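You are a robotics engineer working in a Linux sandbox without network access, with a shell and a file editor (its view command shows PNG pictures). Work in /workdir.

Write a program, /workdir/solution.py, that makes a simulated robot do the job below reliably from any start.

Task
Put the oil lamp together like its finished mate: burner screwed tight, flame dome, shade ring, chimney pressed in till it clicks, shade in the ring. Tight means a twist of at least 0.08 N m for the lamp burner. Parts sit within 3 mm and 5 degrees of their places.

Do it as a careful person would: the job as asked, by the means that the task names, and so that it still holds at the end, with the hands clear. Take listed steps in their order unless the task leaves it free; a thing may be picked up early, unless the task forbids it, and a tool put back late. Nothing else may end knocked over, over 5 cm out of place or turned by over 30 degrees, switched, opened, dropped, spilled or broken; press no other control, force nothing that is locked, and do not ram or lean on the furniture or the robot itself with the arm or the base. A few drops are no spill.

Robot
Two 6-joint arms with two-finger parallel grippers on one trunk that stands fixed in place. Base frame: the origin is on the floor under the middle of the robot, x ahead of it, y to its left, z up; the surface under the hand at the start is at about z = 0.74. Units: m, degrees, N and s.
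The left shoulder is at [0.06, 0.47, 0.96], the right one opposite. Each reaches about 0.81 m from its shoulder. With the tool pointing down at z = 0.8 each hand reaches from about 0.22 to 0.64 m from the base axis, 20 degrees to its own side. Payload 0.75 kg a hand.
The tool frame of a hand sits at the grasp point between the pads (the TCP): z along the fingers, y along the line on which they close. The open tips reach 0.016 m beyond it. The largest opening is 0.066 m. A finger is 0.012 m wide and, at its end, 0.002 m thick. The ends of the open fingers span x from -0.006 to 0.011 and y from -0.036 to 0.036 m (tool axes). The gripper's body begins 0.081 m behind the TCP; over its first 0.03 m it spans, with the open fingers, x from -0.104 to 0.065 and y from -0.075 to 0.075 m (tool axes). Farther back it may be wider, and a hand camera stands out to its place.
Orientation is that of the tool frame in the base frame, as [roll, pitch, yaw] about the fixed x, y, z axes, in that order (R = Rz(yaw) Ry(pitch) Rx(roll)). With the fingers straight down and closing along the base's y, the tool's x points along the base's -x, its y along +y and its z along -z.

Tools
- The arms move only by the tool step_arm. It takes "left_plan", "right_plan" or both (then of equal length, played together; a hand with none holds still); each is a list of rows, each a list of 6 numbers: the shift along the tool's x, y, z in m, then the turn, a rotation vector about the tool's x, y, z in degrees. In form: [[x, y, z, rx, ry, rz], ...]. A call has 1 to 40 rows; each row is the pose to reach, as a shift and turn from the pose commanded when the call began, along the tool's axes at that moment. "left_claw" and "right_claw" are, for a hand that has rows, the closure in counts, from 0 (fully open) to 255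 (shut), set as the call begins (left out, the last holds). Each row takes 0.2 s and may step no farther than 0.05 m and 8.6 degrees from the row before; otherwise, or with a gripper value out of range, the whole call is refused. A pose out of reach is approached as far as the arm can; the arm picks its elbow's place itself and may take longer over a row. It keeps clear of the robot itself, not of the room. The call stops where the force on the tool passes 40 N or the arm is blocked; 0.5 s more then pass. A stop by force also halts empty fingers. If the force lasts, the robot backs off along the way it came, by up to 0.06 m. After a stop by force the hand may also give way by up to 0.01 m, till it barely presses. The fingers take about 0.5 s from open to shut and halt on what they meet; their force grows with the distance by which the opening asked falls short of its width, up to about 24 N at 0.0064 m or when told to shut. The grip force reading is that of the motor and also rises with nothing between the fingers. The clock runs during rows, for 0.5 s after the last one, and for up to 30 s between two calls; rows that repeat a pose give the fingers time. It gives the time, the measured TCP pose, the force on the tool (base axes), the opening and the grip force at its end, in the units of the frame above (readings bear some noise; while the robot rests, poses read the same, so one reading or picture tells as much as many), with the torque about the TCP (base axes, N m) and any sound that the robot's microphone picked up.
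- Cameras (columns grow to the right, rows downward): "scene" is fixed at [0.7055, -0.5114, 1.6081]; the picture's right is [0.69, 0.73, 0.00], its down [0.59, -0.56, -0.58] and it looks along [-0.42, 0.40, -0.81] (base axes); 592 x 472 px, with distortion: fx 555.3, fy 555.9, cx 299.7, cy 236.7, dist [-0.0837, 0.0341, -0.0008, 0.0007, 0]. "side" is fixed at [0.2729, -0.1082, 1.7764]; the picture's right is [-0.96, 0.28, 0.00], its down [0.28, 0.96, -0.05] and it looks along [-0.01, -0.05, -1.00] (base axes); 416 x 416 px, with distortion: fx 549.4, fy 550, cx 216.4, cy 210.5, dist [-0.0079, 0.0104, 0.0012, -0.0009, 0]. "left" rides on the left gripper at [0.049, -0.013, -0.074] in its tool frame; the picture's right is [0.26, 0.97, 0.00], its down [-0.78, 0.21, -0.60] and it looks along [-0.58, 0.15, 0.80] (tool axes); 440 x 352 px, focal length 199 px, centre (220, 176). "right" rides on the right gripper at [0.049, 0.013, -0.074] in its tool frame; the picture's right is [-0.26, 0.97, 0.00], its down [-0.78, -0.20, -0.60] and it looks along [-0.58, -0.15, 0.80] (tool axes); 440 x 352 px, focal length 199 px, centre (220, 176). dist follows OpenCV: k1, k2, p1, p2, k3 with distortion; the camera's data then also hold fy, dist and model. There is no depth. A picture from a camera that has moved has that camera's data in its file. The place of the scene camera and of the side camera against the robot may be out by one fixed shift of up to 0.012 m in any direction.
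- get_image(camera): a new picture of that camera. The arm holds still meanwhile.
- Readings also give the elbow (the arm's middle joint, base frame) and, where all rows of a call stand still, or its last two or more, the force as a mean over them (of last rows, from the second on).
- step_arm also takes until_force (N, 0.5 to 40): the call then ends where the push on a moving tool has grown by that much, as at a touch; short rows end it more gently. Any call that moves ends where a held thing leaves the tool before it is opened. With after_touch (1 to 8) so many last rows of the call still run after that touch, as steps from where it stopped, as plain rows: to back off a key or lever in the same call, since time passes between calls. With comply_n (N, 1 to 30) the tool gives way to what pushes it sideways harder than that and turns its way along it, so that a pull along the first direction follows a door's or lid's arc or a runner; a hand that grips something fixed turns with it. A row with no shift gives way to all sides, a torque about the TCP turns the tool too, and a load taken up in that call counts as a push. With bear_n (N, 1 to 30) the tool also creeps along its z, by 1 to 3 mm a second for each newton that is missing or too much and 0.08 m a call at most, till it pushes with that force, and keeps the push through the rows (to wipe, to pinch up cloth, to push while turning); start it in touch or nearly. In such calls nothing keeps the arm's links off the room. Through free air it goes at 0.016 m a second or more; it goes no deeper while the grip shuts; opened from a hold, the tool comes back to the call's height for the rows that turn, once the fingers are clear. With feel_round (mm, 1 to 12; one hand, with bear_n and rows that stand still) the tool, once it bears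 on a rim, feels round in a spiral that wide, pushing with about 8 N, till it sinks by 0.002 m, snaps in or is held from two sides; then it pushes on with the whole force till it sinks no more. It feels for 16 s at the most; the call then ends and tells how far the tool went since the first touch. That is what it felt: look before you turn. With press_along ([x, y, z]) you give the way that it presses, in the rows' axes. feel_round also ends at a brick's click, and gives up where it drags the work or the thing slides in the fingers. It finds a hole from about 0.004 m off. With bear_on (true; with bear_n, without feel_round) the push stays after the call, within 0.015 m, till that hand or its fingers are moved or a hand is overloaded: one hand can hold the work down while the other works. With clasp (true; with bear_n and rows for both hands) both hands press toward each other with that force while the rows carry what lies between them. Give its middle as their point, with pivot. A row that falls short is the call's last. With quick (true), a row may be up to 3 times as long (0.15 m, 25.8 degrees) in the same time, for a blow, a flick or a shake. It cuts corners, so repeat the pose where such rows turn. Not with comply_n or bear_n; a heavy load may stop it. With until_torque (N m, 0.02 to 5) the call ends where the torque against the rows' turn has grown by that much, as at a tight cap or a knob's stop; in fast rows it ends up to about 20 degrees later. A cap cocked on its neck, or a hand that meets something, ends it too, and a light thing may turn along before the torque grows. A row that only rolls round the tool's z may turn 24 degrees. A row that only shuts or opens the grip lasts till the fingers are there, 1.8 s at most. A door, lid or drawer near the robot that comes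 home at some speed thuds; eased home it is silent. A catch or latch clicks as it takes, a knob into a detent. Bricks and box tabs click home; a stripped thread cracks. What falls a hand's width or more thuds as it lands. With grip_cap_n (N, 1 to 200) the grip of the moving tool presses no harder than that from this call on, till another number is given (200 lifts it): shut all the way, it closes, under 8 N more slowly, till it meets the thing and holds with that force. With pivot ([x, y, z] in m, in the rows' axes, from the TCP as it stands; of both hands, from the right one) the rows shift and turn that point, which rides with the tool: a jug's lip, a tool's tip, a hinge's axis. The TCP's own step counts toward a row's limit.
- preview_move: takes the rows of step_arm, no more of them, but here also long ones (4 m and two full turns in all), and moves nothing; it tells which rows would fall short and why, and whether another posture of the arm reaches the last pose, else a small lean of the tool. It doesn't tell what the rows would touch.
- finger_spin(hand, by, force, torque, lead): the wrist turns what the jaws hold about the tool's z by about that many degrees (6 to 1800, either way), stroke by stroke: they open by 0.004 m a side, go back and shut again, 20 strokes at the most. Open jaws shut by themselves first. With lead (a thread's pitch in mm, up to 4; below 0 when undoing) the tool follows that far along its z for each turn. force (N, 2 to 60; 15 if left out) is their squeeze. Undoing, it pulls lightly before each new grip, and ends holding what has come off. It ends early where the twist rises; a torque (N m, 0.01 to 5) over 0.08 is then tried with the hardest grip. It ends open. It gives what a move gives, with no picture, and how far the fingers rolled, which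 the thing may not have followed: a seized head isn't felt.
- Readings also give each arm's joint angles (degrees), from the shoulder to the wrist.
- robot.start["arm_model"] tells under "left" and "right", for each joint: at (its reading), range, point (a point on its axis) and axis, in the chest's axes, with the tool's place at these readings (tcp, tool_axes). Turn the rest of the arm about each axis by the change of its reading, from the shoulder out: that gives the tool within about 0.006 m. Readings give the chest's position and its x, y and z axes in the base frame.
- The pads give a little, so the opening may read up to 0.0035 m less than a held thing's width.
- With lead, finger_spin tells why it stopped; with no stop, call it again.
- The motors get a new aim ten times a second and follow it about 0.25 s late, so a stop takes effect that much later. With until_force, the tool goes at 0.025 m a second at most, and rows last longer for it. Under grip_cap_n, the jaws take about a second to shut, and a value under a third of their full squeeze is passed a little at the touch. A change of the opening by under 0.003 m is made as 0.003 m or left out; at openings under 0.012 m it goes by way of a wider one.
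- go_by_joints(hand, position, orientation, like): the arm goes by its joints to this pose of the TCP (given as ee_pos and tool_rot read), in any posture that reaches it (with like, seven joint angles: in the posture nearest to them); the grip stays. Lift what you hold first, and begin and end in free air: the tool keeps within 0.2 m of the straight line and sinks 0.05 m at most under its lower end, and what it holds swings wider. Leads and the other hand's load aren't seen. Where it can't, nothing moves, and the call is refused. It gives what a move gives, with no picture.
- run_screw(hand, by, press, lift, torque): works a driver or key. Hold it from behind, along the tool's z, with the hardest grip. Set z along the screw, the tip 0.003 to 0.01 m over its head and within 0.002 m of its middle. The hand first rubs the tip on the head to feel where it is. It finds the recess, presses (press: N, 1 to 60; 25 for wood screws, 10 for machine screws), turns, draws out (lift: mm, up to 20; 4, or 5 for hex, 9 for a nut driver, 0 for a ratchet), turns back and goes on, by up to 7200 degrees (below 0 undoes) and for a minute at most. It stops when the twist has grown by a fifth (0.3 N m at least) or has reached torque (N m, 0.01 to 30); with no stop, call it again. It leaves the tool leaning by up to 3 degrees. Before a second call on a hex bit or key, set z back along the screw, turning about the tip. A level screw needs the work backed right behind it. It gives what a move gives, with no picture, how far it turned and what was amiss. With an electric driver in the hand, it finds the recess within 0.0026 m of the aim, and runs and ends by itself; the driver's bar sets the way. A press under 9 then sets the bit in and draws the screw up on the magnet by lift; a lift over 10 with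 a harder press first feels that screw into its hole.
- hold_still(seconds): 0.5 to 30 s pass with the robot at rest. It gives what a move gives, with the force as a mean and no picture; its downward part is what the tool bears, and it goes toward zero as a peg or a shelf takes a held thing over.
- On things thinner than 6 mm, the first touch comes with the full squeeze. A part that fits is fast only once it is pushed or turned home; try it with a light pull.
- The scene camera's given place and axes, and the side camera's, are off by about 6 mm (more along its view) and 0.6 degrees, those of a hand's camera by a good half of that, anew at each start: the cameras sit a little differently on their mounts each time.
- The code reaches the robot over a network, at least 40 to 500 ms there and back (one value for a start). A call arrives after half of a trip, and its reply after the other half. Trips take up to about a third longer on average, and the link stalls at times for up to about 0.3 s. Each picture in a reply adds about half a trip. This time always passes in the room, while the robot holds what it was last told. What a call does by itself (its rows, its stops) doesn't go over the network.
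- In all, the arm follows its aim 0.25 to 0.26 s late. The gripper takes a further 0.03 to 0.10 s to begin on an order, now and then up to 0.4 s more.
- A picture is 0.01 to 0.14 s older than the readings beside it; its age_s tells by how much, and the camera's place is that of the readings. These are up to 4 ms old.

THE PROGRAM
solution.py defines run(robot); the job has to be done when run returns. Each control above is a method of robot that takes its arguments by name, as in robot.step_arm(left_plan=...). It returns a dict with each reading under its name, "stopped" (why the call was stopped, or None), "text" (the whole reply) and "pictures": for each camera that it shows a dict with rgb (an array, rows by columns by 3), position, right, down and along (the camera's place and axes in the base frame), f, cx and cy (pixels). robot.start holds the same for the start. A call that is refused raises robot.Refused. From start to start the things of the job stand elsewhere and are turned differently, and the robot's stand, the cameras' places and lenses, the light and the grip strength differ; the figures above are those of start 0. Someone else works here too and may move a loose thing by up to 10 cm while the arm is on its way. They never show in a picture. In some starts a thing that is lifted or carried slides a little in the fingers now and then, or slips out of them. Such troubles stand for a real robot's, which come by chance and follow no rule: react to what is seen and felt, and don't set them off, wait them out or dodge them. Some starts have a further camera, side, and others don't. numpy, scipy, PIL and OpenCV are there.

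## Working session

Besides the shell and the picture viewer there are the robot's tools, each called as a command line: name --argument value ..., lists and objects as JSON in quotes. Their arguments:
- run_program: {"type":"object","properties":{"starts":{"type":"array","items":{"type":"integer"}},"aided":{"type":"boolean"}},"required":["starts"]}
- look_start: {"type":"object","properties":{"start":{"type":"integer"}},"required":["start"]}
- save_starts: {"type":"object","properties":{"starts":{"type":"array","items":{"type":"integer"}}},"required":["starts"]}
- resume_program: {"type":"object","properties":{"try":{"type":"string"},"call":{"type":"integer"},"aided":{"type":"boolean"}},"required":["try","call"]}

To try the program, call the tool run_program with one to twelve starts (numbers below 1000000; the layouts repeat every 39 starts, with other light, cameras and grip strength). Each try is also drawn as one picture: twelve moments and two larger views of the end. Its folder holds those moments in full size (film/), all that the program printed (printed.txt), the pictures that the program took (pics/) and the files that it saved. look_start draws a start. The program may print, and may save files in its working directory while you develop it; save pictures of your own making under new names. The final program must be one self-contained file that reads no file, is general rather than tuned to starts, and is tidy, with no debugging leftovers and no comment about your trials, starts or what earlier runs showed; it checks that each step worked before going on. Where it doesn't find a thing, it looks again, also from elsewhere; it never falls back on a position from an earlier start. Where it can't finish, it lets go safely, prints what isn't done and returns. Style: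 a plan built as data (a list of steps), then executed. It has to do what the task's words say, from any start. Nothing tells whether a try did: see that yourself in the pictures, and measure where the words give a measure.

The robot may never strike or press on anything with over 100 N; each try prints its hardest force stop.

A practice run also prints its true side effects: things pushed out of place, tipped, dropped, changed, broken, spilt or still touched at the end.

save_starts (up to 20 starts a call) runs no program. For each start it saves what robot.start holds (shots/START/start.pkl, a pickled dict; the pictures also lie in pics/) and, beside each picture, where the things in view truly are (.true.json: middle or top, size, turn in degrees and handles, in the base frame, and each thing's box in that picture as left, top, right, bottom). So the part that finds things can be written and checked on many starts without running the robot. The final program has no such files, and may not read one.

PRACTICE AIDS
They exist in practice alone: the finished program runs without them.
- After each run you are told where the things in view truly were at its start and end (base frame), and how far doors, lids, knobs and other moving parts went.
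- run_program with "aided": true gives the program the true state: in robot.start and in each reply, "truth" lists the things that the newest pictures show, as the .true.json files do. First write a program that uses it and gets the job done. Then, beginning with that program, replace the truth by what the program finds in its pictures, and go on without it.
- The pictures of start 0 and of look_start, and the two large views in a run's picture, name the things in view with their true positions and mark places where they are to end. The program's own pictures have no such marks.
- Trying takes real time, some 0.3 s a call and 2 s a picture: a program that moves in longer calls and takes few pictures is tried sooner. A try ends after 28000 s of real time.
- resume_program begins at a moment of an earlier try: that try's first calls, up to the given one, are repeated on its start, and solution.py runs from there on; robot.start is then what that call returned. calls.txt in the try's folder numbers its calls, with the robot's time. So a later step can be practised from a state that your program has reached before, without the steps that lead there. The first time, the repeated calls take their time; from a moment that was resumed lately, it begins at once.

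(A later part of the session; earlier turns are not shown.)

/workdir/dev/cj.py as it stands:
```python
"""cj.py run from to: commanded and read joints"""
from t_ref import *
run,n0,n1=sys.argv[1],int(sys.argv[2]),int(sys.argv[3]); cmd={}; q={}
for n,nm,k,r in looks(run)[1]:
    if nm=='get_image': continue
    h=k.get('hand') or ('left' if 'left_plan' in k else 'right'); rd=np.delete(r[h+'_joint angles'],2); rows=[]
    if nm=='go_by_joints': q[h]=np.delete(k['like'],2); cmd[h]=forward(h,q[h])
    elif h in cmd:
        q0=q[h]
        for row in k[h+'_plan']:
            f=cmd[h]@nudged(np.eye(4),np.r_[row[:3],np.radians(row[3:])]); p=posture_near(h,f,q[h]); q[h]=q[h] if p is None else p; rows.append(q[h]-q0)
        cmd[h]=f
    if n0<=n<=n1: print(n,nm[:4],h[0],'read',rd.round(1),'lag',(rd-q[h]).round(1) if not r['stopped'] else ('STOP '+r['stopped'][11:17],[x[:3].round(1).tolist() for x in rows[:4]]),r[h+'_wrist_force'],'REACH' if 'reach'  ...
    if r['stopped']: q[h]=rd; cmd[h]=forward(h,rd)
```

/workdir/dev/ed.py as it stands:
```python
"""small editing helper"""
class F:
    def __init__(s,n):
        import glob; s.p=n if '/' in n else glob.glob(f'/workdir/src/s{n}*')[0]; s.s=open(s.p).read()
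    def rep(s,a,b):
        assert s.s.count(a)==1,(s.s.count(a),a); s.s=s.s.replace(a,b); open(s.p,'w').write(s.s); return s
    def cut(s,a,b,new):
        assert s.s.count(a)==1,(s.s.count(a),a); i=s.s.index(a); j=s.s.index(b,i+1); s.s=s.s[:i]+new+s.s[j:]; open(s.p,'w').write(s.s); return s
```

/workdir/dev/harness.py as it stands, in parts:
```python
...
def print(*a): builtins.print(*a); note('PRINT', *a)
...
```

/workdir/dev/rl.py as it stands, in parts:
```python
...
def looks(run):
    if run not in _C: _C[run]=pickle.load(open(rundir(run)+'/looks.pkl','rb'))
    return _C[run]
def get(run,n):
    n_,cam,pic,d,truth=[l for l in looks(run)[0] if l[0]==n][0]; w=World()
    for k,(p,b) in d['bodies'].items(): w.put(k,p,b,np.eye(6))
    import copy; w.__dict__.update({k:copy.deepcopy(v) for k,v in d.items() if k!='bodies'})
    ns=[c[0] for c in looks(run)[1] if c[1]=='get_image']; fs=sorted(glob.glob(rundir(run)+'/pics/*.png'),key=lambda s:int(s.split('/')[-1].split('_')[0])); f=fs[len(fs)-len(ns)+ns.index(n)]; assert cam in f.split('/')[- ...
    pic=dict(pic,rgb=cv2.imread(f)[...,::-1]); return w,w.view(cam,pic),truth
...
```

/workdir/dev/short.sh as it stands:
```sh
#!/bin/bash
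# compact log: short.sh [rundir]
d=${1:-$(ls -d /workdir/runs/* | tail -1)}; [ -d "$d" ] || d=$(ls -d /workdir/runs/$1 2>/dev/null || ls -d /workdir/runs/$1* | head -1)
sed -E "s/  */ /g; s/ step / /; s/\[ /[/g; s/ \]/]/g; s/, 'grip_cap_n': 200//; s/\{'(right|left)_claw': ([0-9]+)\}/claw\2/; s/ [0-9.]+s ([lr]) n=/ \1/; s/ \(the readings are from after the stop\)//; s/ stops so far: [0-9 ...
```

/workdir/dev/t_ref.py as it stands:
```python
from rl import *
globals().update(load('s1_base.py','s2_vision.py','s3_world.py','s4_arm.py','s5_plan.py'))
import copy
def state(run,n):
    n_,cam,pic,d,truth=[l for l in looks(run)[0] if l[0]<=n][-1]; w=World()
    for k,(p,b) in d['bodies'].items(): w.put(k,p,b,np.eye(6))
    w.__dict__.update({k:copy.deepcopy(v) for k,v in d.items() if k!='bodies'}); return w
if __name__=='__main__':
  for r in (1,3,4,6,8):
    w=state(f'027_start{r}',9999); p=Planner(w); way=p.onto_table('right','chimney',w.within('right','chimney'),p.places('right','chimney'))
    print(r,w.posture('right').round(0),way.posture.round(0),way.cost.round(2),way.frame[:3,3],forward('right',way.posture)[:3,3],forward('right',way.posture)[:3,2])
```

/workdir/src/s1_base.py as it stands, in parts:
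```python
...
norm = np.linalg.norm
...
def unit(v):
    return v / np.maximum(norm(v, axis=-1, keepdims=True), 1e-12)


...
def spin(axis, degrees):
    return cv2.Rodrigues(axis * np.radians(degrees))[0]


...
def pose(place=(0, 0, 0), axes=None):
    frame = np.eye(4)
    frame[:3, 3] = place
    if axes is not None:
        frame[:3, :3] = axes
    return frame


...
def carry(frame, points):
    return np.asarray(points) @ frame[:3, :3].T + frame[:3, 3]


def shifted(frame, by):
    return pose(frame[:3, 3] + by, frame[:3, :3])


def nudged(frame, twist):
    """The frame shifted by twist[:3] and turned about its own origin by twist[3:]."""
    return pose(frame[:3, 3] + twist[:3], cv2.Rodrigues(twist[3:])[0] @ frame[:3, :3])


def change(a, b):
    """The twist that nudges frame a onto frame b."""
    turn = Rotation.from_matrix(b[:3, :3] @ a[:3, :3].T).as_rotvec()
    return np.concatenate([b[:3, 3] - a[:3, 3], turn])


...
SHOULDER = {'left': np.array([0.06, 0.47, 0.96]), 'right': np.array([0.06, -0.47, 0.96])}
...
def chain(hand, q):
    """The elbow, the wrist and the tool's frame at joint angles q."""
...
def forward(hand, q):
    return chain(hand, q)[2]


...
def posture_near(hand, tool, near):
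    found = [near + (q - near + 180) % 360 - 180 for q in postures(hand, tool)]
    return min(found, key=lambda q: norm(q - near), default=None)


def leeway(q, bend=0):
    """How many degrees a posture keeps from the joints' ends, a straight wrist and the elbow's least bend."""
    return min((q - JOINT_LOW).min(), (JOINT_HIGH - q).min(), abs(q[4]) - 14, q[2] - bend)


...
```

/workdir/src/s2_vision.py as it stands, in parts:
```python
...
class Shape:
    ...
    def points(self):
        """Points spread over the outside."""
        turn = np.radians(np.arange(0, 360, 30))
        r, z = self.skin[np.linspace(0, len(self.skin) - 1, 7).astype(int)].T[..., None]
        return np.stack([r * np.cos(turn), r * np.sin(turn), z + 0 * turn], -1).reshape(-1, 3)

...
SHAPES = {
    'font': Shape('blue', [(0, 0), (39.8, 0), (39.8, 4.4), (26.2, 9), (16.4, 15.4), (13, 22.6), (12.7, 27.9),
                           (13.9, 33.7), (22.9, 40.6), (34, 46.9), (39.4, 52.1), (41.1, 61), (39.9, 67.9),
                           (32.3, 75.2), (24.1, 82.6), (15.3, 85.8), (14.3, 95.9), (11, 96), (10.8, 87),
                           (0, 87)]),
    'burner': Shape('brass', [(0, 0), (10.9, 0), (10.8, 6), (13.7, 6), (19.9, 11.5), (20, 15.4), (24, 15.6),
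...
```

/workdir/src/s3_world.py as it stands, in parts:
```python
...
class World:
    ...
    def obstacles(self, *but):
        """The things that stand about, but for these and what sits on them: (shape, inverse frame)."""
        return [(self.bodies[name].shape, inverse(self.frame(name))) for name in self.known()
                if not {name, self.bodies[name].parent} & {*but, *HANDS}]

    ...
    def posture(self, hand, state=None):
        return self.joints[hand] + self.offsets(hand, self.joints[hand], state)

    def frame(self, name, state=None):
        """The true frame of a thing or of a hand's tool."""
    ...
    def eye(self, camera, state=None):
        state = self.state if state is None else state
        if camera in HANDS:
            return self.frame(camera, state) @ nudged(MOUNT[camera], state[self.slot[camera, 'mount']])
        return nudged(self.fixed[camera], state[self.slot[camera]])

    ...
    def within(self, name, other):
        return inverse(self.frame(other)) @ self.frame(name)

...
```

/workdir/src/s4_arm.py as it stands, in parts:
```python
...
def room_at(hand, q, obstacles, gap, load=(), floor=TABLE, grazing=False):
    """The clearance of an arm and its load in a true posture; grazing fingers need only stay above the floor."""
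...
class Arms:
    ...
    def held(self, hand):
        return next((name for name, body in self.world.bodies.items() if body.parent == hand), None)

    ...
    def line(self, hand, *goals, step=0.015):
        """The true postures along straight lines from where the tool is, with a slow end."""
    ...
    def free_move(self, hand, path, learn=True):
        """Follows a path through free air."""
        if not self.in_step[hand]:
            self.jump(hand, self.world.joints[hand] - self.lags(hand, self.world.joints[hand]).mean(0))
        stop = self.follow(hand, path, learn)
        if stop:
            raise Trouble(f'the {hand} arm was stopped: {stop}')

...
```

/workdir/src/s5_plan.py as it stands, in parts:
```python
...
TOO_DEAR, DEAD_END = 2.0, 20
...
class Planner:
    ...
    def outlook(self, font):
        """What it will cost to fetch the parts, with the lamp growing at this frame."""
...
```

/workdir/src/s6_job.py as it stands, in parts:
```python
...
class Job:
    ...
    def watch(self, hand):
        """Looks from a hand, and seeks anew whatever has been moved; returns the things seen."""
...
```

run_program --starts '[11,32,33,10,12,13,14,15,16,17,18,20]' --aided true

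```text
start 11: the program ran to its end; ended at 563 s after 272 calls; force stops 0; side effects: none; picture: runs/031_start11/film.png
truly, at the start (base frame, m): china lamp font middle [0.503, -0.01, 0.788], turned -90.0 degrees; flame dome middle [0.617, -0.041, 0.753], turned 61.0 degrees; shade ring middle [0.433, 0.116, 0.744], turned 20.0 degrees; lamp shade middle [0.361, -0.268, 0.774], turned 69.0 degrees; lamp burner middle [0.311, 0.058, 0.76], turned -115.0 degrees; lamp chimney middle [0.563, -0.142, 0.76], turned -32.0 degrees; new idler wheel middle [0.358, 0.35, 0.745], turned -90.0 degrees; cracked idler wheel middle [0.448, 0.345, 0.745], turned -90.0 degrees
truly, at the end (base frame, m): china lamp font middle [0.375, -0.087, 0.788], turned -65.0 degrees; flame dome middle [0.375, -0.087, 0.868], turned 37.0 degrees; shade ring middle [0.375, -0.087, 0.853], turned 12.0 degrees; lamp shade middle [0.376, -0.086, 0.885], turned 50.0 degrees; lamp burner middle [0.373, -0.091, 0.849], turned -117.0 degrees; lamp chimney middle [0.375, -0.087, 0.908], turned 36.0 degrees; new idler wheel middle [0.358, 0.35, 0.745], turned -90.0 degrees; portable record player middle [0.478, 0.54, 0.796], turned -90.0 degrees; cracked idler wheel middle [0.448, 0.345, 0.745], turned -90.0 degrees
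The lamp is put together.

start 32: the program ran to its end; ended at 132 s after 74 calls; force stops 14, the hardest at 40 N; side effects: nl font is still touched; nl font does not stay where it was left; picture: runs/031_start32/film.png
truly, at the start (base frame, m): china lamp font middle [0.594, 0.043, 0.788], turned -121.0 degrees; flame dome middle [0.513, -0.083, 0.753], turned 37.0 degrees; shade ring middle [0.434, 0.07, 0.744], turned 168.0 degrees; lamp shade middle [0.482, -0.219, 0.774], turned -127.0 degrees; lamp burner middle [0.515, 0.217, 0.76], turned -18.0 degrees; lamp chimney middle [0.652, -0.254, 0.76], turned -57.0 degrees; new idler wheel middle [0.408, 0.4, 0.745], turned -90.0 degrees; cracked idler wheel middle [0.498, 0.395, 0.745], turned -90.0 degrees; green scrap tray middle [0.613, 0.375, 0.751], turned -90.0 degrees
truly, at the end (base frame, m): china lamp font middle [0.553, 0.083, 0.84], turned -119.0 degrees; flame dome middle [0.513, -0.083, 0.753], turned 37.0 degrees; shade ring middle [0.434, 0.07, 0.744], turned 168.0 degrees; lamp shade middle [0.482, -0.219, 0.774], turned -127.0 degrees; lamp burner middle [0.515, 0.217, 0.76], turned -18.0 degrees; lamp chimney middle [0.652, -0.254, 0.76], turned -57.0 degrees; finished oil lamp middle [0.798, 0.03, 0.851], turned -120.0 degrees; tent card middle [0.778, 0.15, 0.765], turned -90.0 degrees; green scrap tray middle [0.613, 0.375, 0.751], turned -90.0 degrees; cracked idler wheel middle [0.498, 0.395, 0.745], turned -90.0 degrees; new idler wheel middle [0.408, 0.4, 0.745], turned -90.0 degrees
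was stopped: stopped in row 4 (left hand): the force on the tool passed its limit at 40 N (the readings are from after the stop); the commanded pose is now the measured one.
Trouble when I came to stand the font within reach: the left arm was stopped: stopped in row 4 (left hand): the force on the tool passed its limit at 40 N (the readings are from after the stop); the commanded pose is now the measured one.
Trouble when I came to stand the font within reach: the left arm was stopped: stopped in row 4 (left hand): the force on the tool passed its limit at 40 N (the readings are from after the stop); the commanded pose is now the measured one.
Trouble when I came to put everything down: the left arm was stopped: stopped in row 4 (left hand): the force on the tool passed its limit at 40 N (the readings are from after the stop); the commanded pose is now the measured one.
Trouble when I came to put everything down: the left arm was stopped: stopped in row 3 (left hand): the force on the tool passed its limit at 40 N (the readings are from after the stop); the commanded pose is now the measured one.
Trouble when I came to put everything down: the left arm was stopped: stopped in row 4 (left hand): the force on the tool passed its limit at 40 N (the readings are from after the stop); the commanded pose is now the measured one.
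Trouble when I came to put everything down: the left arm was stopped: stopped in row 4 (left hand): the force on the tool passed its limit at 40 N (the readings are from after the stop); the commanded pose is now the measured one.
Trouble when I came to put everything down: the left arm was stopped: stopped in row 4 (left hand): the force on the tool passed its limit at 40 N (the readings are from after the stop); the commanded pose is now the measured one.
Trouble when I came to put everything down: the left arm was stopped: stopped in row 3 (left hand): the force on the tool passed its limit at 40 N (the readings are from after the stop); the commanded pose is now the measured one.
Trouble when I came to put everything down: the left arm was stopped: stopped in row 3 (left hand): the force on the tool passed its limit at 40 N (the readings are from after the stop); the commanded pose is now the measured one.
Not done: stand the font within reach; screw the burner tight; set the flame dome on the burner; set the shade ring on the burner; press the chimney in till it clicks; set the shade in the ring; clear the hands and check the lamp.

start 33: the program ran to its end; ended at 484 s after 254 calls; force stops 0; side effects: none; picture: runs/031_start33/film.png
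truly, at the start (base frame, m): china lamp font middle [0.536, -0.161, 0.788], turned -13.0 degrees; flame dome middle [0.432, 0.03, 0.753], turned -173.0 degrees; shade ring middle [0.528, 0.077, 0.744], turned 93.0 degrees; lamp shade middle [0.61, -0.312, 0.774], turned 149.0 degrees; lamp burner middle [0.42, -0.071, 0.76], turned 20.0 degrees; lamp chimney middle [0.649, -0.024, 0.76], turned -36.0 degrees; new idler wheel middle [0.408, 0.25, 0.745], turned -90.0 degrees; cracked idler wheel middle [0.498, 0.245, 0.745], turned -90.0 degrees; green scrap tray middle [0.613, 0.225, 0.751], turned -90.0 degrees; portable record player middle [0.528, 0.44, 0.796], turned -90.0 degrees
truly, at the end (base frame, m): china lamp font middle [0.442, -0.208, 0.788], turned -76.0 degrees; flame dome middle [0.442, -0.208, 0.868], turned 166.0 degrees; shade ring middle [0.442, -0.207, 0.853], turned 27.0 degrees; lamp shade middle [0.442, -0.207, 0.885], turned 160.0 degrees; lamp burner middle [0.443, -0.203, 0.849], turned 71.0 degrees; lamp chimney middle [0.442, -0.208, 0.908], turned 160.0 degrees; new idler wheel middle [0.408, 0.25, 0.745], turned -90.0 degrees
The lamp is put together.

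start 10: the program ran to its end; ended at 520 s after 283 calls; force stops 0; side effects: none; picture: runs/031_start10/film.png
truly, at the start (base frame, m): china lamp font middle [0.385, -0.041, 0.788], turned 100.0 degrees; flame dome middle [0.461, 0.096, 0.753], turned 98.0 degrees; shade ring middle [0.383, 0.219, 0.744], turned 4.0 degrees; lamp shade middle [0.288, -0.203, 0.774], turned -153.0 degrees; lamp burner middle [0.235, 0.042, 0.76], turned 135.0 degrees; lamp chimney middle [0.434, -0.263, 0.76], turned -78.0 degrees; finished oil lamp middle [0.648, 0.03, 0.851], turned -120.0 degrees; cracked idler wheel middle [0.348, 0.395, 0.745], turned -90.0 degrees; new idler wheel middle [0.258, 0.4, 0.745], turned -90.0 degrees; green scrap tray middle [0.463, 0.375, 0.751], turned -90.0 degrees
truly, at the end (base frame, m): china lamp font middle [0.385, -0.042, 0.788], turned 101.0 degrees; flame dome middle [0.384, -0.042, 0.868], turned 71.0 degrees; shade ring middle [0.385, -0.043, 0.853], turned 59.0 degrees; lamp shade middle [0.386, -0.042, 0.885], turned 175.0 degrees; lamp burner middle [0.388, -0.038, 0.849], turned 53.0 degrees; lamp chimney middle [0.385, -0.042, 0.908], turned -23.0 degrees; new idler wheel middle [0.258, 0.4, 0.745], turned -90.0 degrees; cracked idler wheel middle [0.348, 0.395, 0.745], turned -90.0 degrees; portable record player middle [0.378, 0.59, 0.796], turned -90.0 degrees; green scrap tray middle [0.463, 0.375, 0.751], turned -90.0 degrees; turntable platter middle [0.318, 0.818, 0.76], turned -90.0 degrees
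The lamp is put together.

start 12: the program ran to its end; ended at 576 s after 278 calls; force stops 0; side effects: none; picture: runs/031_start12/film.png
truly, at the start (base frame, m): china lamp font middle [0.444, -0.029, 0.788], turned -93.0 degrees; flame dome middle [0.531, 0.009, 0.753], turned -66.0 degrees; shade ring middle [0.549, 0.132, 0.744], turned -89.0 degrees; lamp shade middle [0.671, -0.19, 0.774], turned -108.0 degrees; lamp burner middle [0.324, -0.094, 0.76], turned 61.0 degrees; lamp chimney middle [0.453, -0.139, 0.76], turned -164.0 degrees; new idler wheel middle [0.358, 0.35, 0.745], turned -90.0 degrees; cracked idler wheel middle [0.448, 0.345, 0.745], turned -90.0 degrees
truly, at the end (base frame, m): china lamp font middle [0.441, -0.041, 0.788], turned -98.0 degrees; flame dome middle [0.441, -0.041, 0.868], turned -41.0 degrees; shade ring middle [0.441, -0.041, 0.853], turned -109.0 degrees; lamp shade middle [0.442, -0.041, 0.885], turned -77.0 degrees; lamp burner middle [0.436, -0.041, 0.849], turned -177.0 degrees; lamp chimney middle [0.441, -0.041, 0.908], turned -5.0 degrees; new idler wheel middle [0.358, 0.35, 0.745], turned -90.0 degrees; portable record player middle [0.478, 0.54, 0.796], turned -90.0 degrees; cracked idler wheel middle [0.448, 0.345, 0.745], turned -90.0 degrees
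Trouble when I came to set the flame dome on the burner: the dome has been moved.
Trouble when I came to set the flame dome on the burner: the dome does not go down onto its seat.
The lamp is put together.

start 13: the program ran to its end; ended at 424 s after 236 calls; force stops 0; side effects: none; picture: runs/031_start13/film.png
truly, at the start (base frame, m): china lamp font middle [0.441, -0.18, 0.788], turned 97.0 degrees; flame dome middle [0.448, -0.293, 0.753], turned 102.0 degrees; shade ring middle [0.585, -0.031, 0.744], turned 108.0 degrees; lamp shade middle [0.464, -0.432, 0.774], turned 125.0 degrees; lamp burner middle [0.451, -0.055, 0.76], turned -106.0 degrees; lamp chimney middle [0.622, -0.323, 0.76], turned -176.0 degrees; new idler wheel middle [0.358, 0.2, 0.745], turned -90.0 degrees; cracked idler wheel middle [0.448, 0.195, 0.745], turned -90.0 degrees; green scrap tray middle [0.563, 0.175, 0.751], turned -90.0 degrees; finished oil lamp middle [0.748, -0.17, 0.851], turned -120.0 degrees
truly, at the end (base frame, m): china lamp font middle [0.449, -0.187, 0.788], turned 92.0 degrees; flame dome middle [0.448, -0.187, 0.868], turned 115.0 degrees; shade ring middle [0.449, -0.187, 0.853], turned 67.0 degrees; lamp shade middle [0.449, -0.186, 0.885], turned -168.0 degrees; lamp burner middle [0.449, -0.192, 0.849], turned -85.0 degrees; lamp chimney middle [0.449, -0.187, 0.908], turned -91.0 degrees; portable record player middle [0.478, 0.39, 0.796], turned -90.0 degrees; new idler wheel middle [0.358, 0.2, 0.745], turned -90.0 degrees
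The lamp is put together.

start 14: the program ran to its end; ended at 504 s after 252 calls; force stops 0; side effects: none; picture: runs/031_start14/film.png
truly, at the start (base frame, m): china lamp font middle [0.376, -0.204, 0.788], turned 26.0 degrees; flame dome middle [0.445, -0.327, 0.753], turned 125.0 degrees; shade ring middle [0.448, -0.002, 0.744], turned 84.0 degrees; lamp shade middle [0.667, -0.201, 0.774], turned 67.0 degrees; lamp burner middle [0.369, 0.148, 0.76], turned 140.0 degrees; lamp chimney middle [0.534, -0.154, 0.76], turned 104.0 degrees; new idler wheel middle [0.358, 0.35, 0.745], turned -90.0 degrees; cracked idler wheel middle [0.448, 0.345, 0.745], turned -90.0 degrees; green scrap tray middle [0.563, 0.325, 0.751], turned -90.0 degrees; finished oil lamp middle [0.748, -0.02, 0.851], turned -120.0 degrees; tent card middle [0.728, 0.1, 0.765], turned -90.0 degrees
truly, at the end (base frame, m): china lamp font middle [0.383, -0.204, 0.788], turned 20.0 degrees; flame dome middle [0.383, -0.204, 0.868], turned 65.0 degrees; shade ring middle [0.383, -0.204, 0.853], turned 100.0 degrees; lamp shade middle [0.384, -0.204, 0.885], turned 87.0 degrees; lamp burner middle [0.378, -0.202, 0.849], turned 160.0 degrees; lamp chimney middle [0.383, -0.204, 0.908], turned -110.0 degrees; new idler wheel middle [0.358, 0.35, 0.745], turned -90.0 degrees; portable record player middle [0.478, 0.54, 0.796], turned -90.0 degrees; cracked idler wheel middle [0.448, 0.345, 0.745], turned -90.0 degrees
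The lamp is put together.

start 15: the program ran to its end; ended at 603 s after 284 calls; force stops 0; side effects: none; picture: runs/031_start15/film.png
truly, at the start (base frame, m): china lamp font middle [0.398, -0.087, 0.788], turned 80.0 degrees; flame dome middle [0.203, -0.233, 0.753], turned -118.0 degrees; shade ring middle [0.487, 0.078, 0.744], turned -90.0 degrees; lamp shade middle [0.466, -0.297, 0.774], turned 66.0 degrees; lamp burner middle [0.357, 0.13, 0.76], turned -128.0 degrees; lamp chimney middle [0.26, -0.122, 0.76], turned -74.0 degrees; finished oil lamp middle [0.648, -0.02, 0.851], turned -120.0 degrees; cracked idler wheel middle [0.348, 0.345, 0.745], turned -90.0 degrees; new idler wheel middle [0.258, 0.35, 0.745], turned -90.0 degrees; green scrap tray middle [0.463, 0.325, 0.751], turned -90.0 degrees; tent card middle [0.628, 0.1, 0.765], turned -90.0 degrees
truly, at the end (base frame, m): china lamp font middle [0.398, -0.092, 0.788], turned 80.0 degrees; flame dome middle [0.398, -0.092, 0.868], turned 120.0 degrees; shade ring middle [0.398, -0.092, 0.853], turned -126.0 degrees; lamp shade middle [0.399, -0.091, 0.885], turned 71.0 degrees; lamp burner middle [0.403, -0.092, 0.849], turned -4.0 degrees; lamp chimney middle [0.398, -0.092, 0.908], turned -43.0 degrees; new idler wheel middle [0.258, 0.35, 0.745], turned -90.0 degrees; portable record player middle [0.378, 0.54, 0.796], turned -90.0 degrees; cracked idler wheel middle [0.348, 0.345, 0.745], turned -90.0 degrees; green scrap tray middle [0.463, 0.325, 0.751], turned -90.0 degrees; turntable platter middle [0.318, 0.768, 0.76], turned -90.0 degrees
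The lamp is put together.

start 16: the program ran to its end; ended at 516 s after 252 calls; force stops 0; side effects: none; picture: runs/031_start16/film.png
truly, at the start (base frame, m): china lamp font middle [0.48, -0.197, 0.788], turned -5.0 degrees; flame dome middle [0.514, -0.094, 0.753], turned 5.0 degrees; shade ring middle [0.543, 0.156, 0.744], turned -30.0 degrees; lamp shade middle [0.345, -0.182, 0.774], turned -174.0 degrees; lamp burner middle [0.312, -0.015, 0.76], turned 6.0 degrees; lamp chimney middle [0.439, 0.014, 0.76], turned -144.0 degrees; new idler wheel middle [0.358, 0.4, 0.745], turned -90.0 degrees; cracked idler wheel middle [0.448, 0.395, 0.745], turned -90.0 degrees
truly, at the end (base frame, m): china lamp font middle [0.477, -0.198, 0.788], turned -3.0 degrees; flame dome middle [0.477, -0.198, 0.868], turned 66.0 degrees; shade ring middle [0.477, -0.197, 0.853], turned -98.0 degrees; lamp shade middle [0.477, -0.197, 0.885], turned 137.0 degrees; lamp burner middle [0.474, -0.194, 0.849], turned 128.0 degrees; lamp chimney middle [0.477, -0.198, 0.908], turned 149.0 degrees; new idler wheel middle [0.358, 0.4, 0.745], turned -90.0 degrees; cracked idler wheel middle [0.448, 0.395, 0.745], turned -90.0 degrees; portable record player middle [0.478, 0.59, 0.796], turned -90.0 degrees
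The lamp is put together.

start 17: the program ran to its end; ended at 506 s after 274 calls; force stops 0; side effects: none; picture: runs/031_start17/film.png
truly, at the start (base frame, m): china lamp font middle [0.498, -0.167, 0.788], turned 40.0 degrees; flame dome middle [0.362, -0.16, 0.753], turned 81.0 degrees; shade ring middle [0.532, 0.055, 0.744], turned -175.0 degrees; lamp shade middle [0.354, -0.076, 0.774], turned -1.0 degrees; lamp burner middle [0.384, 0.126, 0.76], turned 130.0 degrees; lamp chimney middle [0.361, -0.35, 0.76], turned 120.0 degrees; finished oil lamp middle [0.698, -0.07, 0.851], turned -120.0 degrees; new idler wheel middle [0.308, 0.3, 0.745], turned -90.0 degrees; cracked idler wheel middle [0.398, 0.295, 0.745], turned -90.0 degrees
truly, at the end (base frame, m): china lamp font middle [0.49, -0.167, 0.788], turned 43.0 degrees; flame dome middle [0.49, -0.167, 0.868], turned 24.0 degrees; shade ring middle [0.49, -0.166, 0.853], turned 92.0 degrees; lamp shade middle [0.49, -0.166, 0.885], turned -10.0 degrees; lamp burner middle [0.485, -0.168, 0.849], turned -165.0 degrees; lamp chimney middle [0.49, -0.167, 0.908], turned -12.0 degrees; portable record player middle [0.428, 0.49, 0.796], turned -90.0 degrees; new idler wheel middle [0.308, 0.3, 0.745], turned -90.0 degrees; cracked idler wheel middle [0.398, 0.295, 0.745], turned -90.0 degrees
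The lamp is put together.

start 18: the program ran to its end; ended at 460 s after 263 calls; force stops 0; side effects: none; picture: runs/031_start18/film.png
truly, at the start (base frame, m): china lamp font middle [0.412, -0.12, 0.788], turned 24.0 degrees; flame dome middle [0.405, -0.476, 0.753], turned 7.0 degrees; shade ring middle [0.382, 0.05, 0.744], turned -135.0 degrees; lamp shade middle [0.466, -0.267, 0.774], turned 164.0 degrees; lamp burner middle [0.268, -0.237, 0.76], turned -109.0 degrees; lamp chimney middle [0.485, -0.425, 0.76], turned -62.0 degrees; new idler wheel middle [0.258, 0.25, 0.745], turned -90.0 degrees; cracked idler wheel middle [0.348, 0.245, 0.745], turned -90.0 degrees; green scrap tray middle [0.463, 0.225, 0.751], turned -90.0 degrees; finished oil lamp middle [0.648, -0.12, 0.851], turned -120.0 degrees; tent card middle [0.628, 0.0, 0.765], turned -90.0 degrees
truly, at the end (base frame, m): china lamp font middle [0.41, -0.131, 0.788], turned 7.0 degrees; flame dome middle [0.409, -0.131, 0.868], turned 0.0 degrees; shade ring middle [0.41, -0.131, 0.853], turned -136.0 degrees; lamp shade middle [0.41, -0.131, 0.885], turned 163.0 degrees; lamp burner middle [0.415, -0.133, 0.849], turned -21.0 degrees; lamp chimney middle [0.41, -0.131, 0.908], turned -20.0 degrees; portable record player middle [0.378, 0.44, 0.796], turned -90.0 degrees; turntable platter middle [0.318, 0.668, 0.76], turned -90.0 degrees; new idler wheel middle [0.258, 0.25, 0.745], turned -90.0 degrees; cracked idler wheel middle [0.348, 0.245, 0.745], turned -90.0 degrees; green scrap tray middle [0.463, 0.225, 0.751], turned -90.0 degrees
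Trouble when I came to screw the burner tight: the burner is not between the fingers.
Trouble when I came to press the chimney in till it clicks: the chimney is not between the fingers.
The lamp is put together.

start 20: the program ran to its end; ended at 549 s after 233 calls; force stops 0; side effects: none; picture: runs/031_start20/film.png
truly, at the start (base frame, m): china lamp font middle [0.417, -0.06, 0.788], turned -17.0 degrees; flame dome middle [0.36, 0.089, 0.753], turned 158.0 degrees; shade ring middle [0.491, 0.125, 0.744], turned 29.0 degrees; lamp shade middle [0.29, -0.323, 0.774], turned 82.0 degrees; lamp burner middle [0.311, -0.161, 0.76], turned 147.0 degrees; lamp chimney middle [0.451, -0.211, 0.76], turned -125.0 degrees; finished oil lamp middle [0.648, -0.02, 0.851], turned -120.0 degrees; cracked idler wheel middle [0.348, 0.345, 0.745], turned -90.0 degrees; green scrap tray middle [0.463, 0.325, 0.751], turned -90.0 degrees; tent card middle [0.628, 0.1, 0.765], turned -90.0 degrees; new idler wheel middle [0.258, 0.35, 0.745], turned -90.0 degrees
truly, at the end (base frame, m): china lamp font middle [0.423, -0.064, 0.788], turned -9.0 degrees; flame dome middle [0.424, -0.063, 0.868], turned -175.0 degrees; shade ring middle [0.423, -0.063, 0.853], turned 0.0 degrees; lamp shade middle [0.424, -0.063, 0.885], turned 50.0 degrees; lamp burner middle [0.418, -0.064, 0.849], turned -170.0 degrees; lamp chimney middle [0.423, -0.064, 0.908], turned -32.0 degrees; portable record player middle [0.378, 0.54, 0.796], turned -90.0 degrees; new idler wheel middle [0.258, 0.35, 0.745], turned -90.0 degrees; cracked idler wheel middle [0.348, 0.345, 0.745], turned -90.0 degrees; green scrap tray middle [0.463, 0.325, 0.751], turned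 -90.0 degrees; turntable platter middle [0.318, 0.768, 0.76], turned -90.0 degrees
The lamp is put together.
```

```bash
cd /workdir; dev/short.sh 031_start32 | sed -n 1,62p | cut -c1-190; cd dev; python3 cj.py 031_start32 14 36
```

```text
STEP find the parts
#1 1.7s go_b l n=0 [221.1 468.5 1022.9] g65.9
#2 4.0s go_b r n=0 [220.7 -469.4 1022.4] g65.9
#3 look scene | err
#4 look side | err
search mate ['scene','side'] True [1.02 0.78 -1.33] [0.792,0.024,0.788]
search shade ['scene','side'] True [1.23 1.23 -0.47] [0.477,-0.225,0.775]
search font ['scene','side'] True [1.12 1.11 1.11] [0.586,0.041,0.788]
search burner ['scene','side'] True [1.28 1.26 -0.18] [0.502,0.217,0.76]
search dome ['scene','side'] True [0.73 0.73 -0.06] [0.505,-0.084,0.754]
search ring ['scene','side'] True [0.84 0.83] [0.426,0.068,0.744]
search chimney ['scene','side'] True [0.97 0.96 0.42] [0.644,-0.256,0.76]
MARK None 4
STEP look at the parts from each hand
#5 l15 [298.6 229.2 1067.1] g65.9
fingers left True [7.31 -2.83 -0.53]
anchor left True [2.38 -0.25 -0.05 -5.86 -0.58 -1.71]
#7 l16 [218.6 456.9 1023.6] g65.9
#8 r15 [298.5 -229.8 1066.9] g65.9
fingers right True [-2.29 -1.55 0.97]
anchor right True [-0.55 0.16 0.24 2.2 0.86 0.54]
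MARK None 9
STEP stand the font within reach
>> move font
>> pick font ('left',7.11,40,[39.0,45.0,58.0,0.0,37.0,-1.0])
#10 l3 claw77 [216.8 456.5 1022.2] g46.0
#11 r15 [223.9 -477.3 1026.5] g65.9
#12 l30 [591.1 55.8 902.8] g46.0
#13 look left fo:0.83/0.4/1 ms:0.87/0.2/6 ma:0.91/0.9/1 ch:0.91/1.0/3 | err fo[-0. -2.2 0.] ch[-3.3 -2.8 0.2]
#14 l8 [596.3 59.9 857.4] g46.0
 settle [0.03 0.65 -0.07] [0.18 0.21 -0.22] q [39. 49. 60. 0. 31. -0.]
#15 look left fo:0.67/0.5/3 ms:0.82/0.4/1 ma:0.94/0.7/1 ch:0.83/1.0/1 | err fo[-0.4 -2.2 0.] ch[-3.5 -2.6 0.2]
#16 l5 [594.8 60.1 843.5] g46.0
#17 l5 [594.2 60.3 840.6] g46.0
#18 l5 [595.8 59.1 844.7] g46.0
 settle [-0.45 -0.13 -0.16] [0.04 0.02 -0.2] q [39. 50. 61. 0. 29. -0.]
#19 look left fo:0.75/0.6/1 ms:0.83/0.4/1 ma:0.92/0.4/1 ch:0.81/1.0/1 | err fo[-0.5 -2.3 0.] ch[-3.4 -2.7 0.2]
#20 l3 claw255 [596.2 59.7 844.5] g29.3
#21 look left fo:0.79/0.5/0 ma:0.87/0.4/1 ch:0.85/1.0/1 | err fo[-0.7 -1.6 0.7]t0.7/0 ch[-3.3 -2.9 0.2]
#22 l8 [589.7 62.8 849.2] g29.3
#23 look left fo:0.86/0.6/20 ms:0.76/0.2/1 ma:0.93/0.2/0 do:0.99/0.4/1 ch:0.81/1.0/0 | err fo[-1.8 -0.3 0.1]t1.4/1 do[-1.7 -1.2 0.5] ch[-3.2 -2.8 0.2]
>> set_down left font None
#24 l32 [589. 62.7 850.] g29.3 stopped in row 4 (left hand): the force on the tool passed its limit at 40 N
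PRINT Trouble when I came to stand the font within reach: the left arm was stopped: stopped in row 4 (left hand): the force on the tool passed its limit at 40 N
>> recover
#25 l3 claw255 [588.6 62.9 849.5] g29.3
#26 l9 [582.7 65.7 854.1] g29.3 stopped in row 6 (left hand): the force on the tool passed its limit at 40 N
PRINT Trouble when I came to stand the font within reach: the left arm was stopped: stopped in row 6 (left hand): the force on the tool passed its limit at 40 N
>> recover
#27 l3 claw255 [582.6 65.8 853.7] g29.3
#28 l9 [578. 68.6 860.8] g29.3 stopped in row 6 (left hand): the force on the tool passed its limit at 40 N
PRINT Trouble when I came to stand the font within reach: the left arm was stopped: stopped in row 6 (left hand): the force on the tool passed its limit at 40 N
>> recover
#29 l3 claw255 [577.9 68.7 860.3] g29.3
#30 l9 [574.7 69.5 877.6] g29.3 stopped in row 7 (left hand): the force on the tool passed its limit at 40 N
PRINT Trouble when I came to stand the font within reach: the left arm was stopped: stopped in row 7 (left hand): the force on the tool passed its limit at 40 N
>> recover
#31 l3 claw255 [574.6 69.7 877.1] g29.3
#32 l5 [573.5 71.1 880.5] g29.3
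#33 look left fo:0.80/0.6/4 sh:0.58/0.2/1 ms:0.91/0.2/1 ma:0.92/0.2/1 do:0.98/1.0/1 ch:0.80/0.9/1 | err fo[-0.8 0.3 0.3]t10.9/11 do[-1.6 -1.1 0.5] sh[-2.2 -1.4 0.6] ch[-3.2 -2.7 0.1]
>> set_down left font
#34 86.4s go_b l n=0 [572.4 71.3 880.] g29.3
14 step l read [36.5 49.3 59.6  5.9 32.4  1.8] lag [ 0.   0.4 -0.1  0.5  0.5 -0.8] [2.0, -2.4, 3.6] 
16 step l read [36.6 50.3 60.6  5.8 30.7  2.1] lag [-0.1  0.4  0.2  0.2  0.8 -0.1] [-0.8, 1.3, 3.4] 
17 step l read [36.6 50.3 61.3  6.1 29.7  1.4] lag [-0.1  0.4  0.9  0.  -0.1 -0.3] [-9.4, 7.3, 2.6] 
18 step l read [36.6 50.3 60.6  6.1 30.1  1.5] lag [-0.1  0.4  0.3  0.5  0.1 -0.7] [2.0, -1.8, 3.6] 
20 step l read [36.6 50.3 60.5  5.8 30.2  2.5] lag [-0.1  0.4  0.2  0.2  0.2  0.3] [-11.0, 8.9, 3.7] 
22 step l read [36.6 49.8 59.2  5.5 35.4  2.3] lag [-0.1  5.1  1.5 -0.1 -0.1  0.1] [17.0, -12.1, -18.7] 
24 step l read [36.7 49.7 59.   5.3 35.8  2.3] lag ('STOP row 4 ', [[0.0, 0.2, 0.0], [0.0, -2.2, 0.0], [0.0, -4.6, 0.0], [0.0, -6.9, 0.0]]) [2.1, -1.5, -3.3] 
25 step l read [36.7 49.7 59.1  5.3 35.9  2.3] lag [ 0.  -0.   0.1 -0.   0.1 -0. ] [-0.6, -0.3, -1.4] 
26 step l read [36.7 49.6 57.   5.2 41.5  2.2] lag ('STOP row 6 ', [[0.0, -1.8, -0.6], [0.0, -3.5, -1.5], [0.0, -4.4, -2.4], [0.0, -5.3, -3.3]]) [2.8, -2.4, -0.5] 
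27 step l read [36.7 49.7 57.   5.2 41.4  2.2] lag [ 0.   0.1  0.   0.  -0.1 -0. ] [-0.9, 1.5, -1.3] 
28 step l read [36.6 49.6 54.8  5.2 46.3  2.2] lag ('STOP row 6 ', [[0.0, -1.8, -0.6], [0.0, -3.3, -1.7], [0.0, -4.2, -2.6], [0.0, -5.0, -3.8]]) [3.2, -1.7, -1.0] 
29 step l read [36.6 49.6 54.9  5.2 46.3  2.2] lag [ 0.   0.   0.1 -0.  -0.   0. ] [2.6, -1.0, -0.5] 
30 step l read [36.6 49.5 51.   5.1 52.7  2.2] lag ('STOP row 7 ', [[-0.0, -1.8, -0.7], [-0.0, -3.3, -1.8], [-0.0, -4.0, -2.9], [-0.0, -4.7, -4.3]]) [2.5, -2.0, -0.1] 
31 step l read [36.6 49.5 51.   5.1 52.7  2.2] lag [ 0.  0. -0.  0.  0.  0.] [0.9, -1.0, -1.0] 
32 step l read [36.6 49.4 50.3  5.  54.3  2.2] lag [ 0.   2.9  1.5 -0.1 -0.5 -0. ] [12.2, -9.6, -13.9] 
34 go_b l read [36.6 49.4 50.4  5.  54.4  2.2] lag [ 0.   1.4  0.6  0.   0.2 -0.1] [7.8, -5.0, -1.7] 
35 step l read [36.6 49.3 50.5  5.  54.5  2.2] lag ('STOP row 4 ', [[-0.0, -3.0, -0.3], [-0.0, -5.0, -0.3], [-0.0, -7.0, -0.3], [0.8, -8.6, 3.3]]) [-6.7, 5.6, -2.9] 
36 step l read [36.6 49.3 50.5  5.  54.5  2.2] lag [ 0. -0.  0.  0. -0. -0.] [-7.0, 4.7, -3.8] 
```

```bash
cd /workdir/dev; cat > fl.py <<'E'
from t_ref import *
import glob
for d in sys.argv[1:]:
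    cmd={}; q={}; prev={}
    print(d)
    for n,nm,k,r in looks(d)[1]:
        if nm=='get_image': continue
        h=k.get('hand') or ('left' if 'left_plan' in k else 'right'); rd=np.delete(r[h+'_joint angles'],2); q0=q.get(h)
        if nm=='go_by_joints': q[h]=np.delete(k['like'],2); cmd[h]=forward(h,q[h])
        elif h in cmd:
            qq=[q[h]]
            for row in k[h+'_plan']:
                f=cmd[h]@nudged(np.eye(4),np.r_[row[:3],np.radians(row[3:])]); p=posture_near(h,f,q[h]); q[h]=q[h] if p is None else p; qq.append(q[h])
            cmd[h]=f
            gap=r[h+'_finger_gap']; font=0.0275<gap<0.031 and r[h+'_finger_force']>10
            if n<60 and not r['stopped'] and qq[-1][1]-qq[max(-5,-len(qq))][1]<-0.05 and len(qq)>4:
                out=norm(np.mean([chain(h,rd)[1],forward(h,rd)[:3,3]],0)[:2]-SHOULDER[h][:2])
                print('  ',n,h[0],'FONT' if font else '    ',rd[1:3].round(0),'moved',(rd-prev[h])[1:3].round(1),'lag',(rd-q[h])[1:3].round(1),'out %.2f tcp %.2f'%(out,norm(forward(h,rd)[:2,3]-SHOULDER[h][:2])),'model %.1f'%(4*out),r[h+'_wrist_force'])
        prev[h]=rd
        if r['stopped']: q[h]=rd; cmd[h]=forward(h,rd)
E
python3 fl.py 031_start11 031_start33 031_start32 029_start32 029_start19 029_start5 029_start11 | cut -c1-150
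```

```text
031_start11
   7 l      [-42. 132.] moved [-34.1  34.3] lag [ 0.6 -0.2] out 0.16 tcp 0.17 model 0.6 [4.8, -1.8, 3.3]
   19 r FONT [41. 72.] moved [-2.7 -1.4] lag [3.1 1.1] out 0.57 tcp 0.63 model 2.3 [1.7, 2.7, -12.0]
   26 r FONT [ 26. 107.] moved [0.1 0. ] lag [0.5 0.1] out 0.45 tcp 0.49 model 1.8 [3.2, -0.4, 3.9]
   28 r      [ 22. 106.] moved [-3.2 -0.9] lag [1.7 0.8] out 0.44 tcp 0.49 model 1.8 [-0.6, 0.0, -6.4]
   45 r      [62. 36.] moved [-2.9 -2.5] lag [ 2.6 -0.3] out 0.59 tcp 0.58 model 2.4 [11.3, 24.5, -4.4]
   54 r      [35. 79.] moved [0.1 0.1] lag [-0.8 -1.2] out 0.49 tcp 0.49 model 2.0 [2.8, 2.9, 18.4]
   55 r      [35. 79.] moved [0.  0.1] lag [0.5 0.2] out 0.49 tcp 0.49 model 2.0 [0.9, 0.8, 3.6]
   57 r      [33. 77.] moved [-1.5 -2.1] lag [2.2 0.4] out 0.49 tcp 0.49 model 2.0 [1.4, 0.3, -5.6]
031_start33
   7 l      [-42. 132.] moved [-35.   34.9] lag [ 0.5 -0.2] out 0.15 tcp 0.16 model 0.6 [4.8, -0.6, 5.1]
   19 r FONT [36. 75.] moved [-2.1 -2.9] lag [3.1 0.5] out 0.53 tcp 0.56 model 2.1 [3.1, 3.1, -11.3]
   26 r FONT [ 21. 108.] moved [0. 0.] lag [0.4 0.1] out 0.43 tcp 0.46 model 1.7 [-2.2, -2.0, 2.2]
   28 r      [ 18. 107.] moved [-2.8 -1.4] lag [1.7 0.8] out 0.43 tcp 0.46 model 1.7 [0.9, 0.9, -6.6]
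   43 r      [48. 64.] moved [-3.6 -1.2] lag [2.4 0.4] out 0.54 tcp 0.54 model 2.2 [1.1, 0.5, -6.1]
   53 r      [29. 90.] moved [0.  0.5] lag [-0.8 -1. ] out 0.46 tcp 0.46 model 1.8 [6.6, 2.7, 17.5]
   54 r      [29. 90.] moved [0. 0.] lag [ 0.5 -0. ] out 0.46 tcp 0.46 model 1.8 [4.4, 3.6, 4.7]
   56 r      [27. 88.] moved [-2.  -1.7] lag [1.9 0.7] out 0.46 tcp 0.46 model 1.8 [1.7, 1.5, -6.4]
031_start32
   7 l      [-42. 132.] moved [-34.6  35. ] lag [0.3 0.3] out 0.15 tcp 0.16 model 0.6 [4.7, -0.3, 2.2]
   11 r      [-42. 132.] moved [-34.9  34.4] lag [0.4 0.2] out 0.15 tcp 0.16 model 0.6 [3.9, 1.1, 4.1]
   22 l FONT [50. 59.] moved [-0.5 -1.3] lag [5.1 1.5] out 0.61 tcp 0.67 model 2.4 [17.0, -12.1, -18.7]
   32 l FONT [49. 50.] moved [-0.1 -0.7] lag [2.9 1.5] out 0.61 tcp 0.65 model 2.4 [12.2, -9.6, -13.9]
   37 l FONT [49. 50.] moved [-0.1 -0.7] lag [2.8 1.6] out 0.60 tcp 0.65 model 2.4 [12.9, -9.7, -14.9]
   54 l FONT [49. 51.] moved [-0.1 -0.9] lag [3.4 2.6] out 0.60 tcp 0.63 model 2.4 [23.8, -16.8, -17.5]
   59 l FONT [48. 49.] moved [-0.8 -1.8] lag [2.1 0.4] out 0.60 tcp 0.63 model 2.4 [10.2, -7.4, -9.1]
029_start32
   16 l FONT [56. 41.] moved [-0.2 -2.9] lag [4.3 1.7] out 0.63 tcp 0.67 model 2.5 [15.1, -10.4, -15.5]
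029_start19
   16 l FONT [37. 70.] moved [-2.  -2.9] lag [3.  0.9] out 0.53 tcp 0.54 model 2.1 [2.8, -4.6, -10.4]
   23 l FONT [37. 76.] moved [0. 0.] lag [0.4 0.1] out 0.52 tcp 0.53 model 2.1 [1.9, -4.2, 6.7]
   25 l      [36. 75.] moved [-1.8 -1.8] lag [2.2 0.6] out 0.52 tcp 0.53 model 2.1 [0.1, -0.2, -6.6]
   28 l      [-42. 132.] moved [-77.6  57.1] lag [ 0.6 -0.1] out 0.15 tcp 0.16 model 0.6 [4.5, -0.5, 2.1]
   40 r      [49. 63.] moved [-3.7 -0.8] lag [2.3 0.9] out 0.55 tcp 0.55 model 2.2 [3.3, 2.7, -8.1]
   53 r      [49. 53.] moved [0.1 0.7] lag [-1. -1.] out 0.56 tcp 0.57 model 2.3 [6.1, 6.3, 16.0]
   54 r      [49. 53.] moved [-0.1  0. ] lag [0.4 0.3] out 0.56 tcp 0.57 model 2.3 [-2.8, -3.7, 3.5]
   56 r      [48. 51.] moved [-1.  -2.5] lag [2.4 0.5] out 0.57 tcp 0.57 model 2.3 [0.9, 2.6, -5.9]
029_start5
   18 r      [31. 68.] moved [-3.7 -5.6] lag [1.  0.6] out 0.52 tcp 0.55 model 2.1 [2.0, 2.3, -5.4]
   33 r      [30. 71.] moved [-3.8 -5.4] lag [1.  0.6] out 0.52 tcp 0.54 model 2.1 [1.5, 2.3, -6.2]
   54 r      [61. 45.] moved [-4.1  0.5] lag [2.4 1.1] out 0.62 tcp 0.67 model 2.5 [1.3, 0.9, -6.3]
029_start11
   32 r FONT [54. 41.] moved [-0.7 -4.6] lag [3.5 0.6] out 0.61 tcp 0.64 model 2.4 [6.7, 4.9, -10.3]
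```

```bash
cd /workdir/dev; python3 - <<'E'
from ed import F
F('1').rep('''def postures(hand, tool):''','''def outreach(hand, q):
    """How far out from the shoulder the hand's weight hangs."""
    _, wrist, tool = chain(hand, q)
    return norm(((wrist + tool[:3, 3]) / 2 - SHOULDER[hand])[:2])


def postures(hand, tool):''')
F('4').cut("        out = norm(np.mean([chain(hand, q)[1]","        return usual + self",'''        usual = [[0.15, 4.0 * outreach(hand, q), 0.9, 0.2, 0.22, 0.2], [-0.15, 0.28, 0.12, -0.2, -0.22, -0.2]]
''')
f=F('5')
f.rep("bend=54)","bend=48)")
f.rep("TOO_DEAR, DEAD_END = 2.0, 20\n","TOO_DEAR, DEAD_END = 2.0, 20\nFONT_OUTREACH = 0.53\n")
f.rep("            elif len(places) < 5 and self.outlook(frames[0]) < np.inf:","            elif len(places) < 5 and norm((spot - SHOULDER[hand])[:2]) < 0.57 and self.outlook(frames[0]) < np.inf:")
f.rep('''    def relay(self, name, shun=None):''','''    def inwards(self, hand):
        """The tool's frame after sliding the held font over free table, near enough for the shoulder to lift it."""
        world, tool, now = self.world, self.world.frame(hand), self.world.posture(hand)
        back, options = unit((SHOULDER[hand] - tool[:3, 3]) * [1, 1, 0]), []
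        load = [carry(world.within('font', hand), SHAPES['font'].points())]
        for far, swing in itertools.product(np.linspace(0.02, 0.16, 8), range(-15, 16, 3)):
            goal = pose(SHOULDER[hand], spin(Z, swing)) @ shifted(tool, back * far - SHOULDER[hand])
            q = posture_near(hand, goal, now)
            if q is not None and leeway(q) > -3:
                options.append((max(outreach(hand, q), FONT_OUTREACH) + 0.1 * norm(change(tool, goal)[:3]), goal, q))
        for cost, goal, q in sorted(options, key=lambda option: option[0]):
            if cost < outreach(hand, now) and all(room_at(hand, at, world.obstacles(), world.gap[hand], load, 0) > 0.008
                                                  for at in np.linspace(now, q, 6)[1:]):
                return goal

    def relay(self, name, shun=None):''')
f=F('6')
f.rep('''        arms, world, tool = self.arms, self.world, self.world.frame(hand)
        if rise is None:''','''        arms, world = self.arms, self.world
        nearer = self.planner.inwards(hand) if arms.held(hand) == 'font' else None
        if nearer is not None:
            arms.free_move(hand, arms.line(hand, shifted(nearer, Z * 0.008), step=0.008), learn=False)
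            self.watch(hand)
        tool = world.frame(hand)
        if rise is None:''')
E
cd ..; dev/short.sh 031_start12 | grep -B30 -A12 -m1 "dome does not go down" | cut -c1-190
```

```text
#125 r2 [569.2 -68.7 773.2] g41.6
 settle [0.88 0.71 0.11] [0.01 0.03 0.15] q [35. 64. 40. 11. 58. -33.]
#126 look right do:0.88/1.0/0 | err do[-0.4 -2.1 0.5]
#127 r3 claw255 [569.2 -68.6 773.] g23.2
#128 look right do:0.87/0.7/0 | err do[-0.9 -1. -0.8]t0.4/0
#129 r8 [571.5 -67. 816.4] g23.2
#130 look right ma:1.00/0.1/0 do:0.88/0.7/1 | err do[-0.5 -2.1 -0.8]t0.7/0
#131 r16 [444.4 -36.4 939.1] g23.2
#132 look right fo:0.94/0.3/1 sh:0.94/0.3/0 bu:0.85/1.0/1 do:0.85/0.7/0 ma:0.92/0.8/0 ch:1.00/0.1/1 | err fo[-0.3 -1.6 0.] do[-0.3 -1.2 -0.2]t0.5/0 sh[-1.7 -2.7 0.5] bu[-0.3 -0.9 0.5]t0.1/0 
>> align right dome 0.021
#133 r7 [445.3 -36.8 913.4] g23.2
#134 r3 [445.3 -36.6 913.4] g23.2
#135 r3 [445.7 -36.4 913.5] g23.2
#136 r3 [444.5 -37.5 911.5] g23.2
 settle [-0.31 0.35 1.15] [0.45 -0.19 0.22] q [47. 35. 71. 4. 55. -10.]
#137 look right fo:1.00/0.3/2 sh:0.97/0.3/1 bu:0.91/0.9/1 do:0.93/0.7/0 ma:0.93/0.5/1 ch:0.99/0.2/1 | err fo[-0.3 -1.7 0.] do[-0.9 -1.8 -1.2]t0.6/1 sh[-1.7 -2.6 0.5] bu[-0.3 -1. 0.6]t0.1/0 c
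MARK offered dome 137
>> sink right dome 0
#138 r9 [449. -34.6 900.4] g23.2
 misfit [-6.02 -2.69 12.26] 2.2
#139 look right fo:1.00/0.3/1 sh:0.91/0.2/0 bu:0.81/0.8/4 do:0.78/0.7/14 ma:0.95/0.5/1 | err fo[-0.2 -1.8 0.] do[0. -2. -1.4]t2.3/12 sh[-1.8 -2.6 0.5] bu[-0.2 -1.1 0.8]t0.3/0
#140 r10 [444.4 -36.6 895.4] g23.2
#141 r5 [446.4 -33.8 894.] g23.2
 misfit [-2.36 -2.83 6.65] 0.9
#142 r10 [445.2 -35.4 893.4] g23.2
#143 r5 [446.1 -34.7 893.3] g23.2
 misfit [-1.78 -2.3 6.05] 1.0
#144 r11 [443.4 -37.2 891.7] g23.2
#145 r5 [446.6 -33.9 891.2] g23.2
 misfit [-2.5 -2.73 3.9] 1.0
PRINT Trouble when I came to set the flame dome on the burner: the dome does not go down onto its seat.
>> recover
#146 r3 claw255 [446.7 -33.8 891.1] g23.2
>> leave right dome font
#147 r5 [445.8 -34.8 890.5] g23.2
 press 0 moved [-0. 0.03 -0.06 -0.02 0.48 -0.02] lag [-0. 0.49 0.16 -0. 0.08 -0.07]
#148 r3 claw93 [445.5 -35.4 889.4] g42.4
#149 r7 [445.2 -35.8 914.9] g42.4
#150 look right fo:0.99/0.3/5 sh:0.92/0.2/0 bu:0.91/0.9/2 ma:0.90/0.4/0 do:0.87/1.0/1 ch:1.00/0.2/0 ri:0.92/0.9/2 | err fo[-0.2 -0.9 0.] do[-1.3 -2.1 1.3]t1.6/0 ri[-0.1 -2.2 0.5] sh[-1.8 -2.
MARK dome 150
STEP set the shade ring on the burner
>> pick ring ('left',0.38,20,[35.0,44.0,70.0,-1.0,46.0,2.0])
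#151 l3 claw15 [215.3 472. 1022.2] g62.0
```

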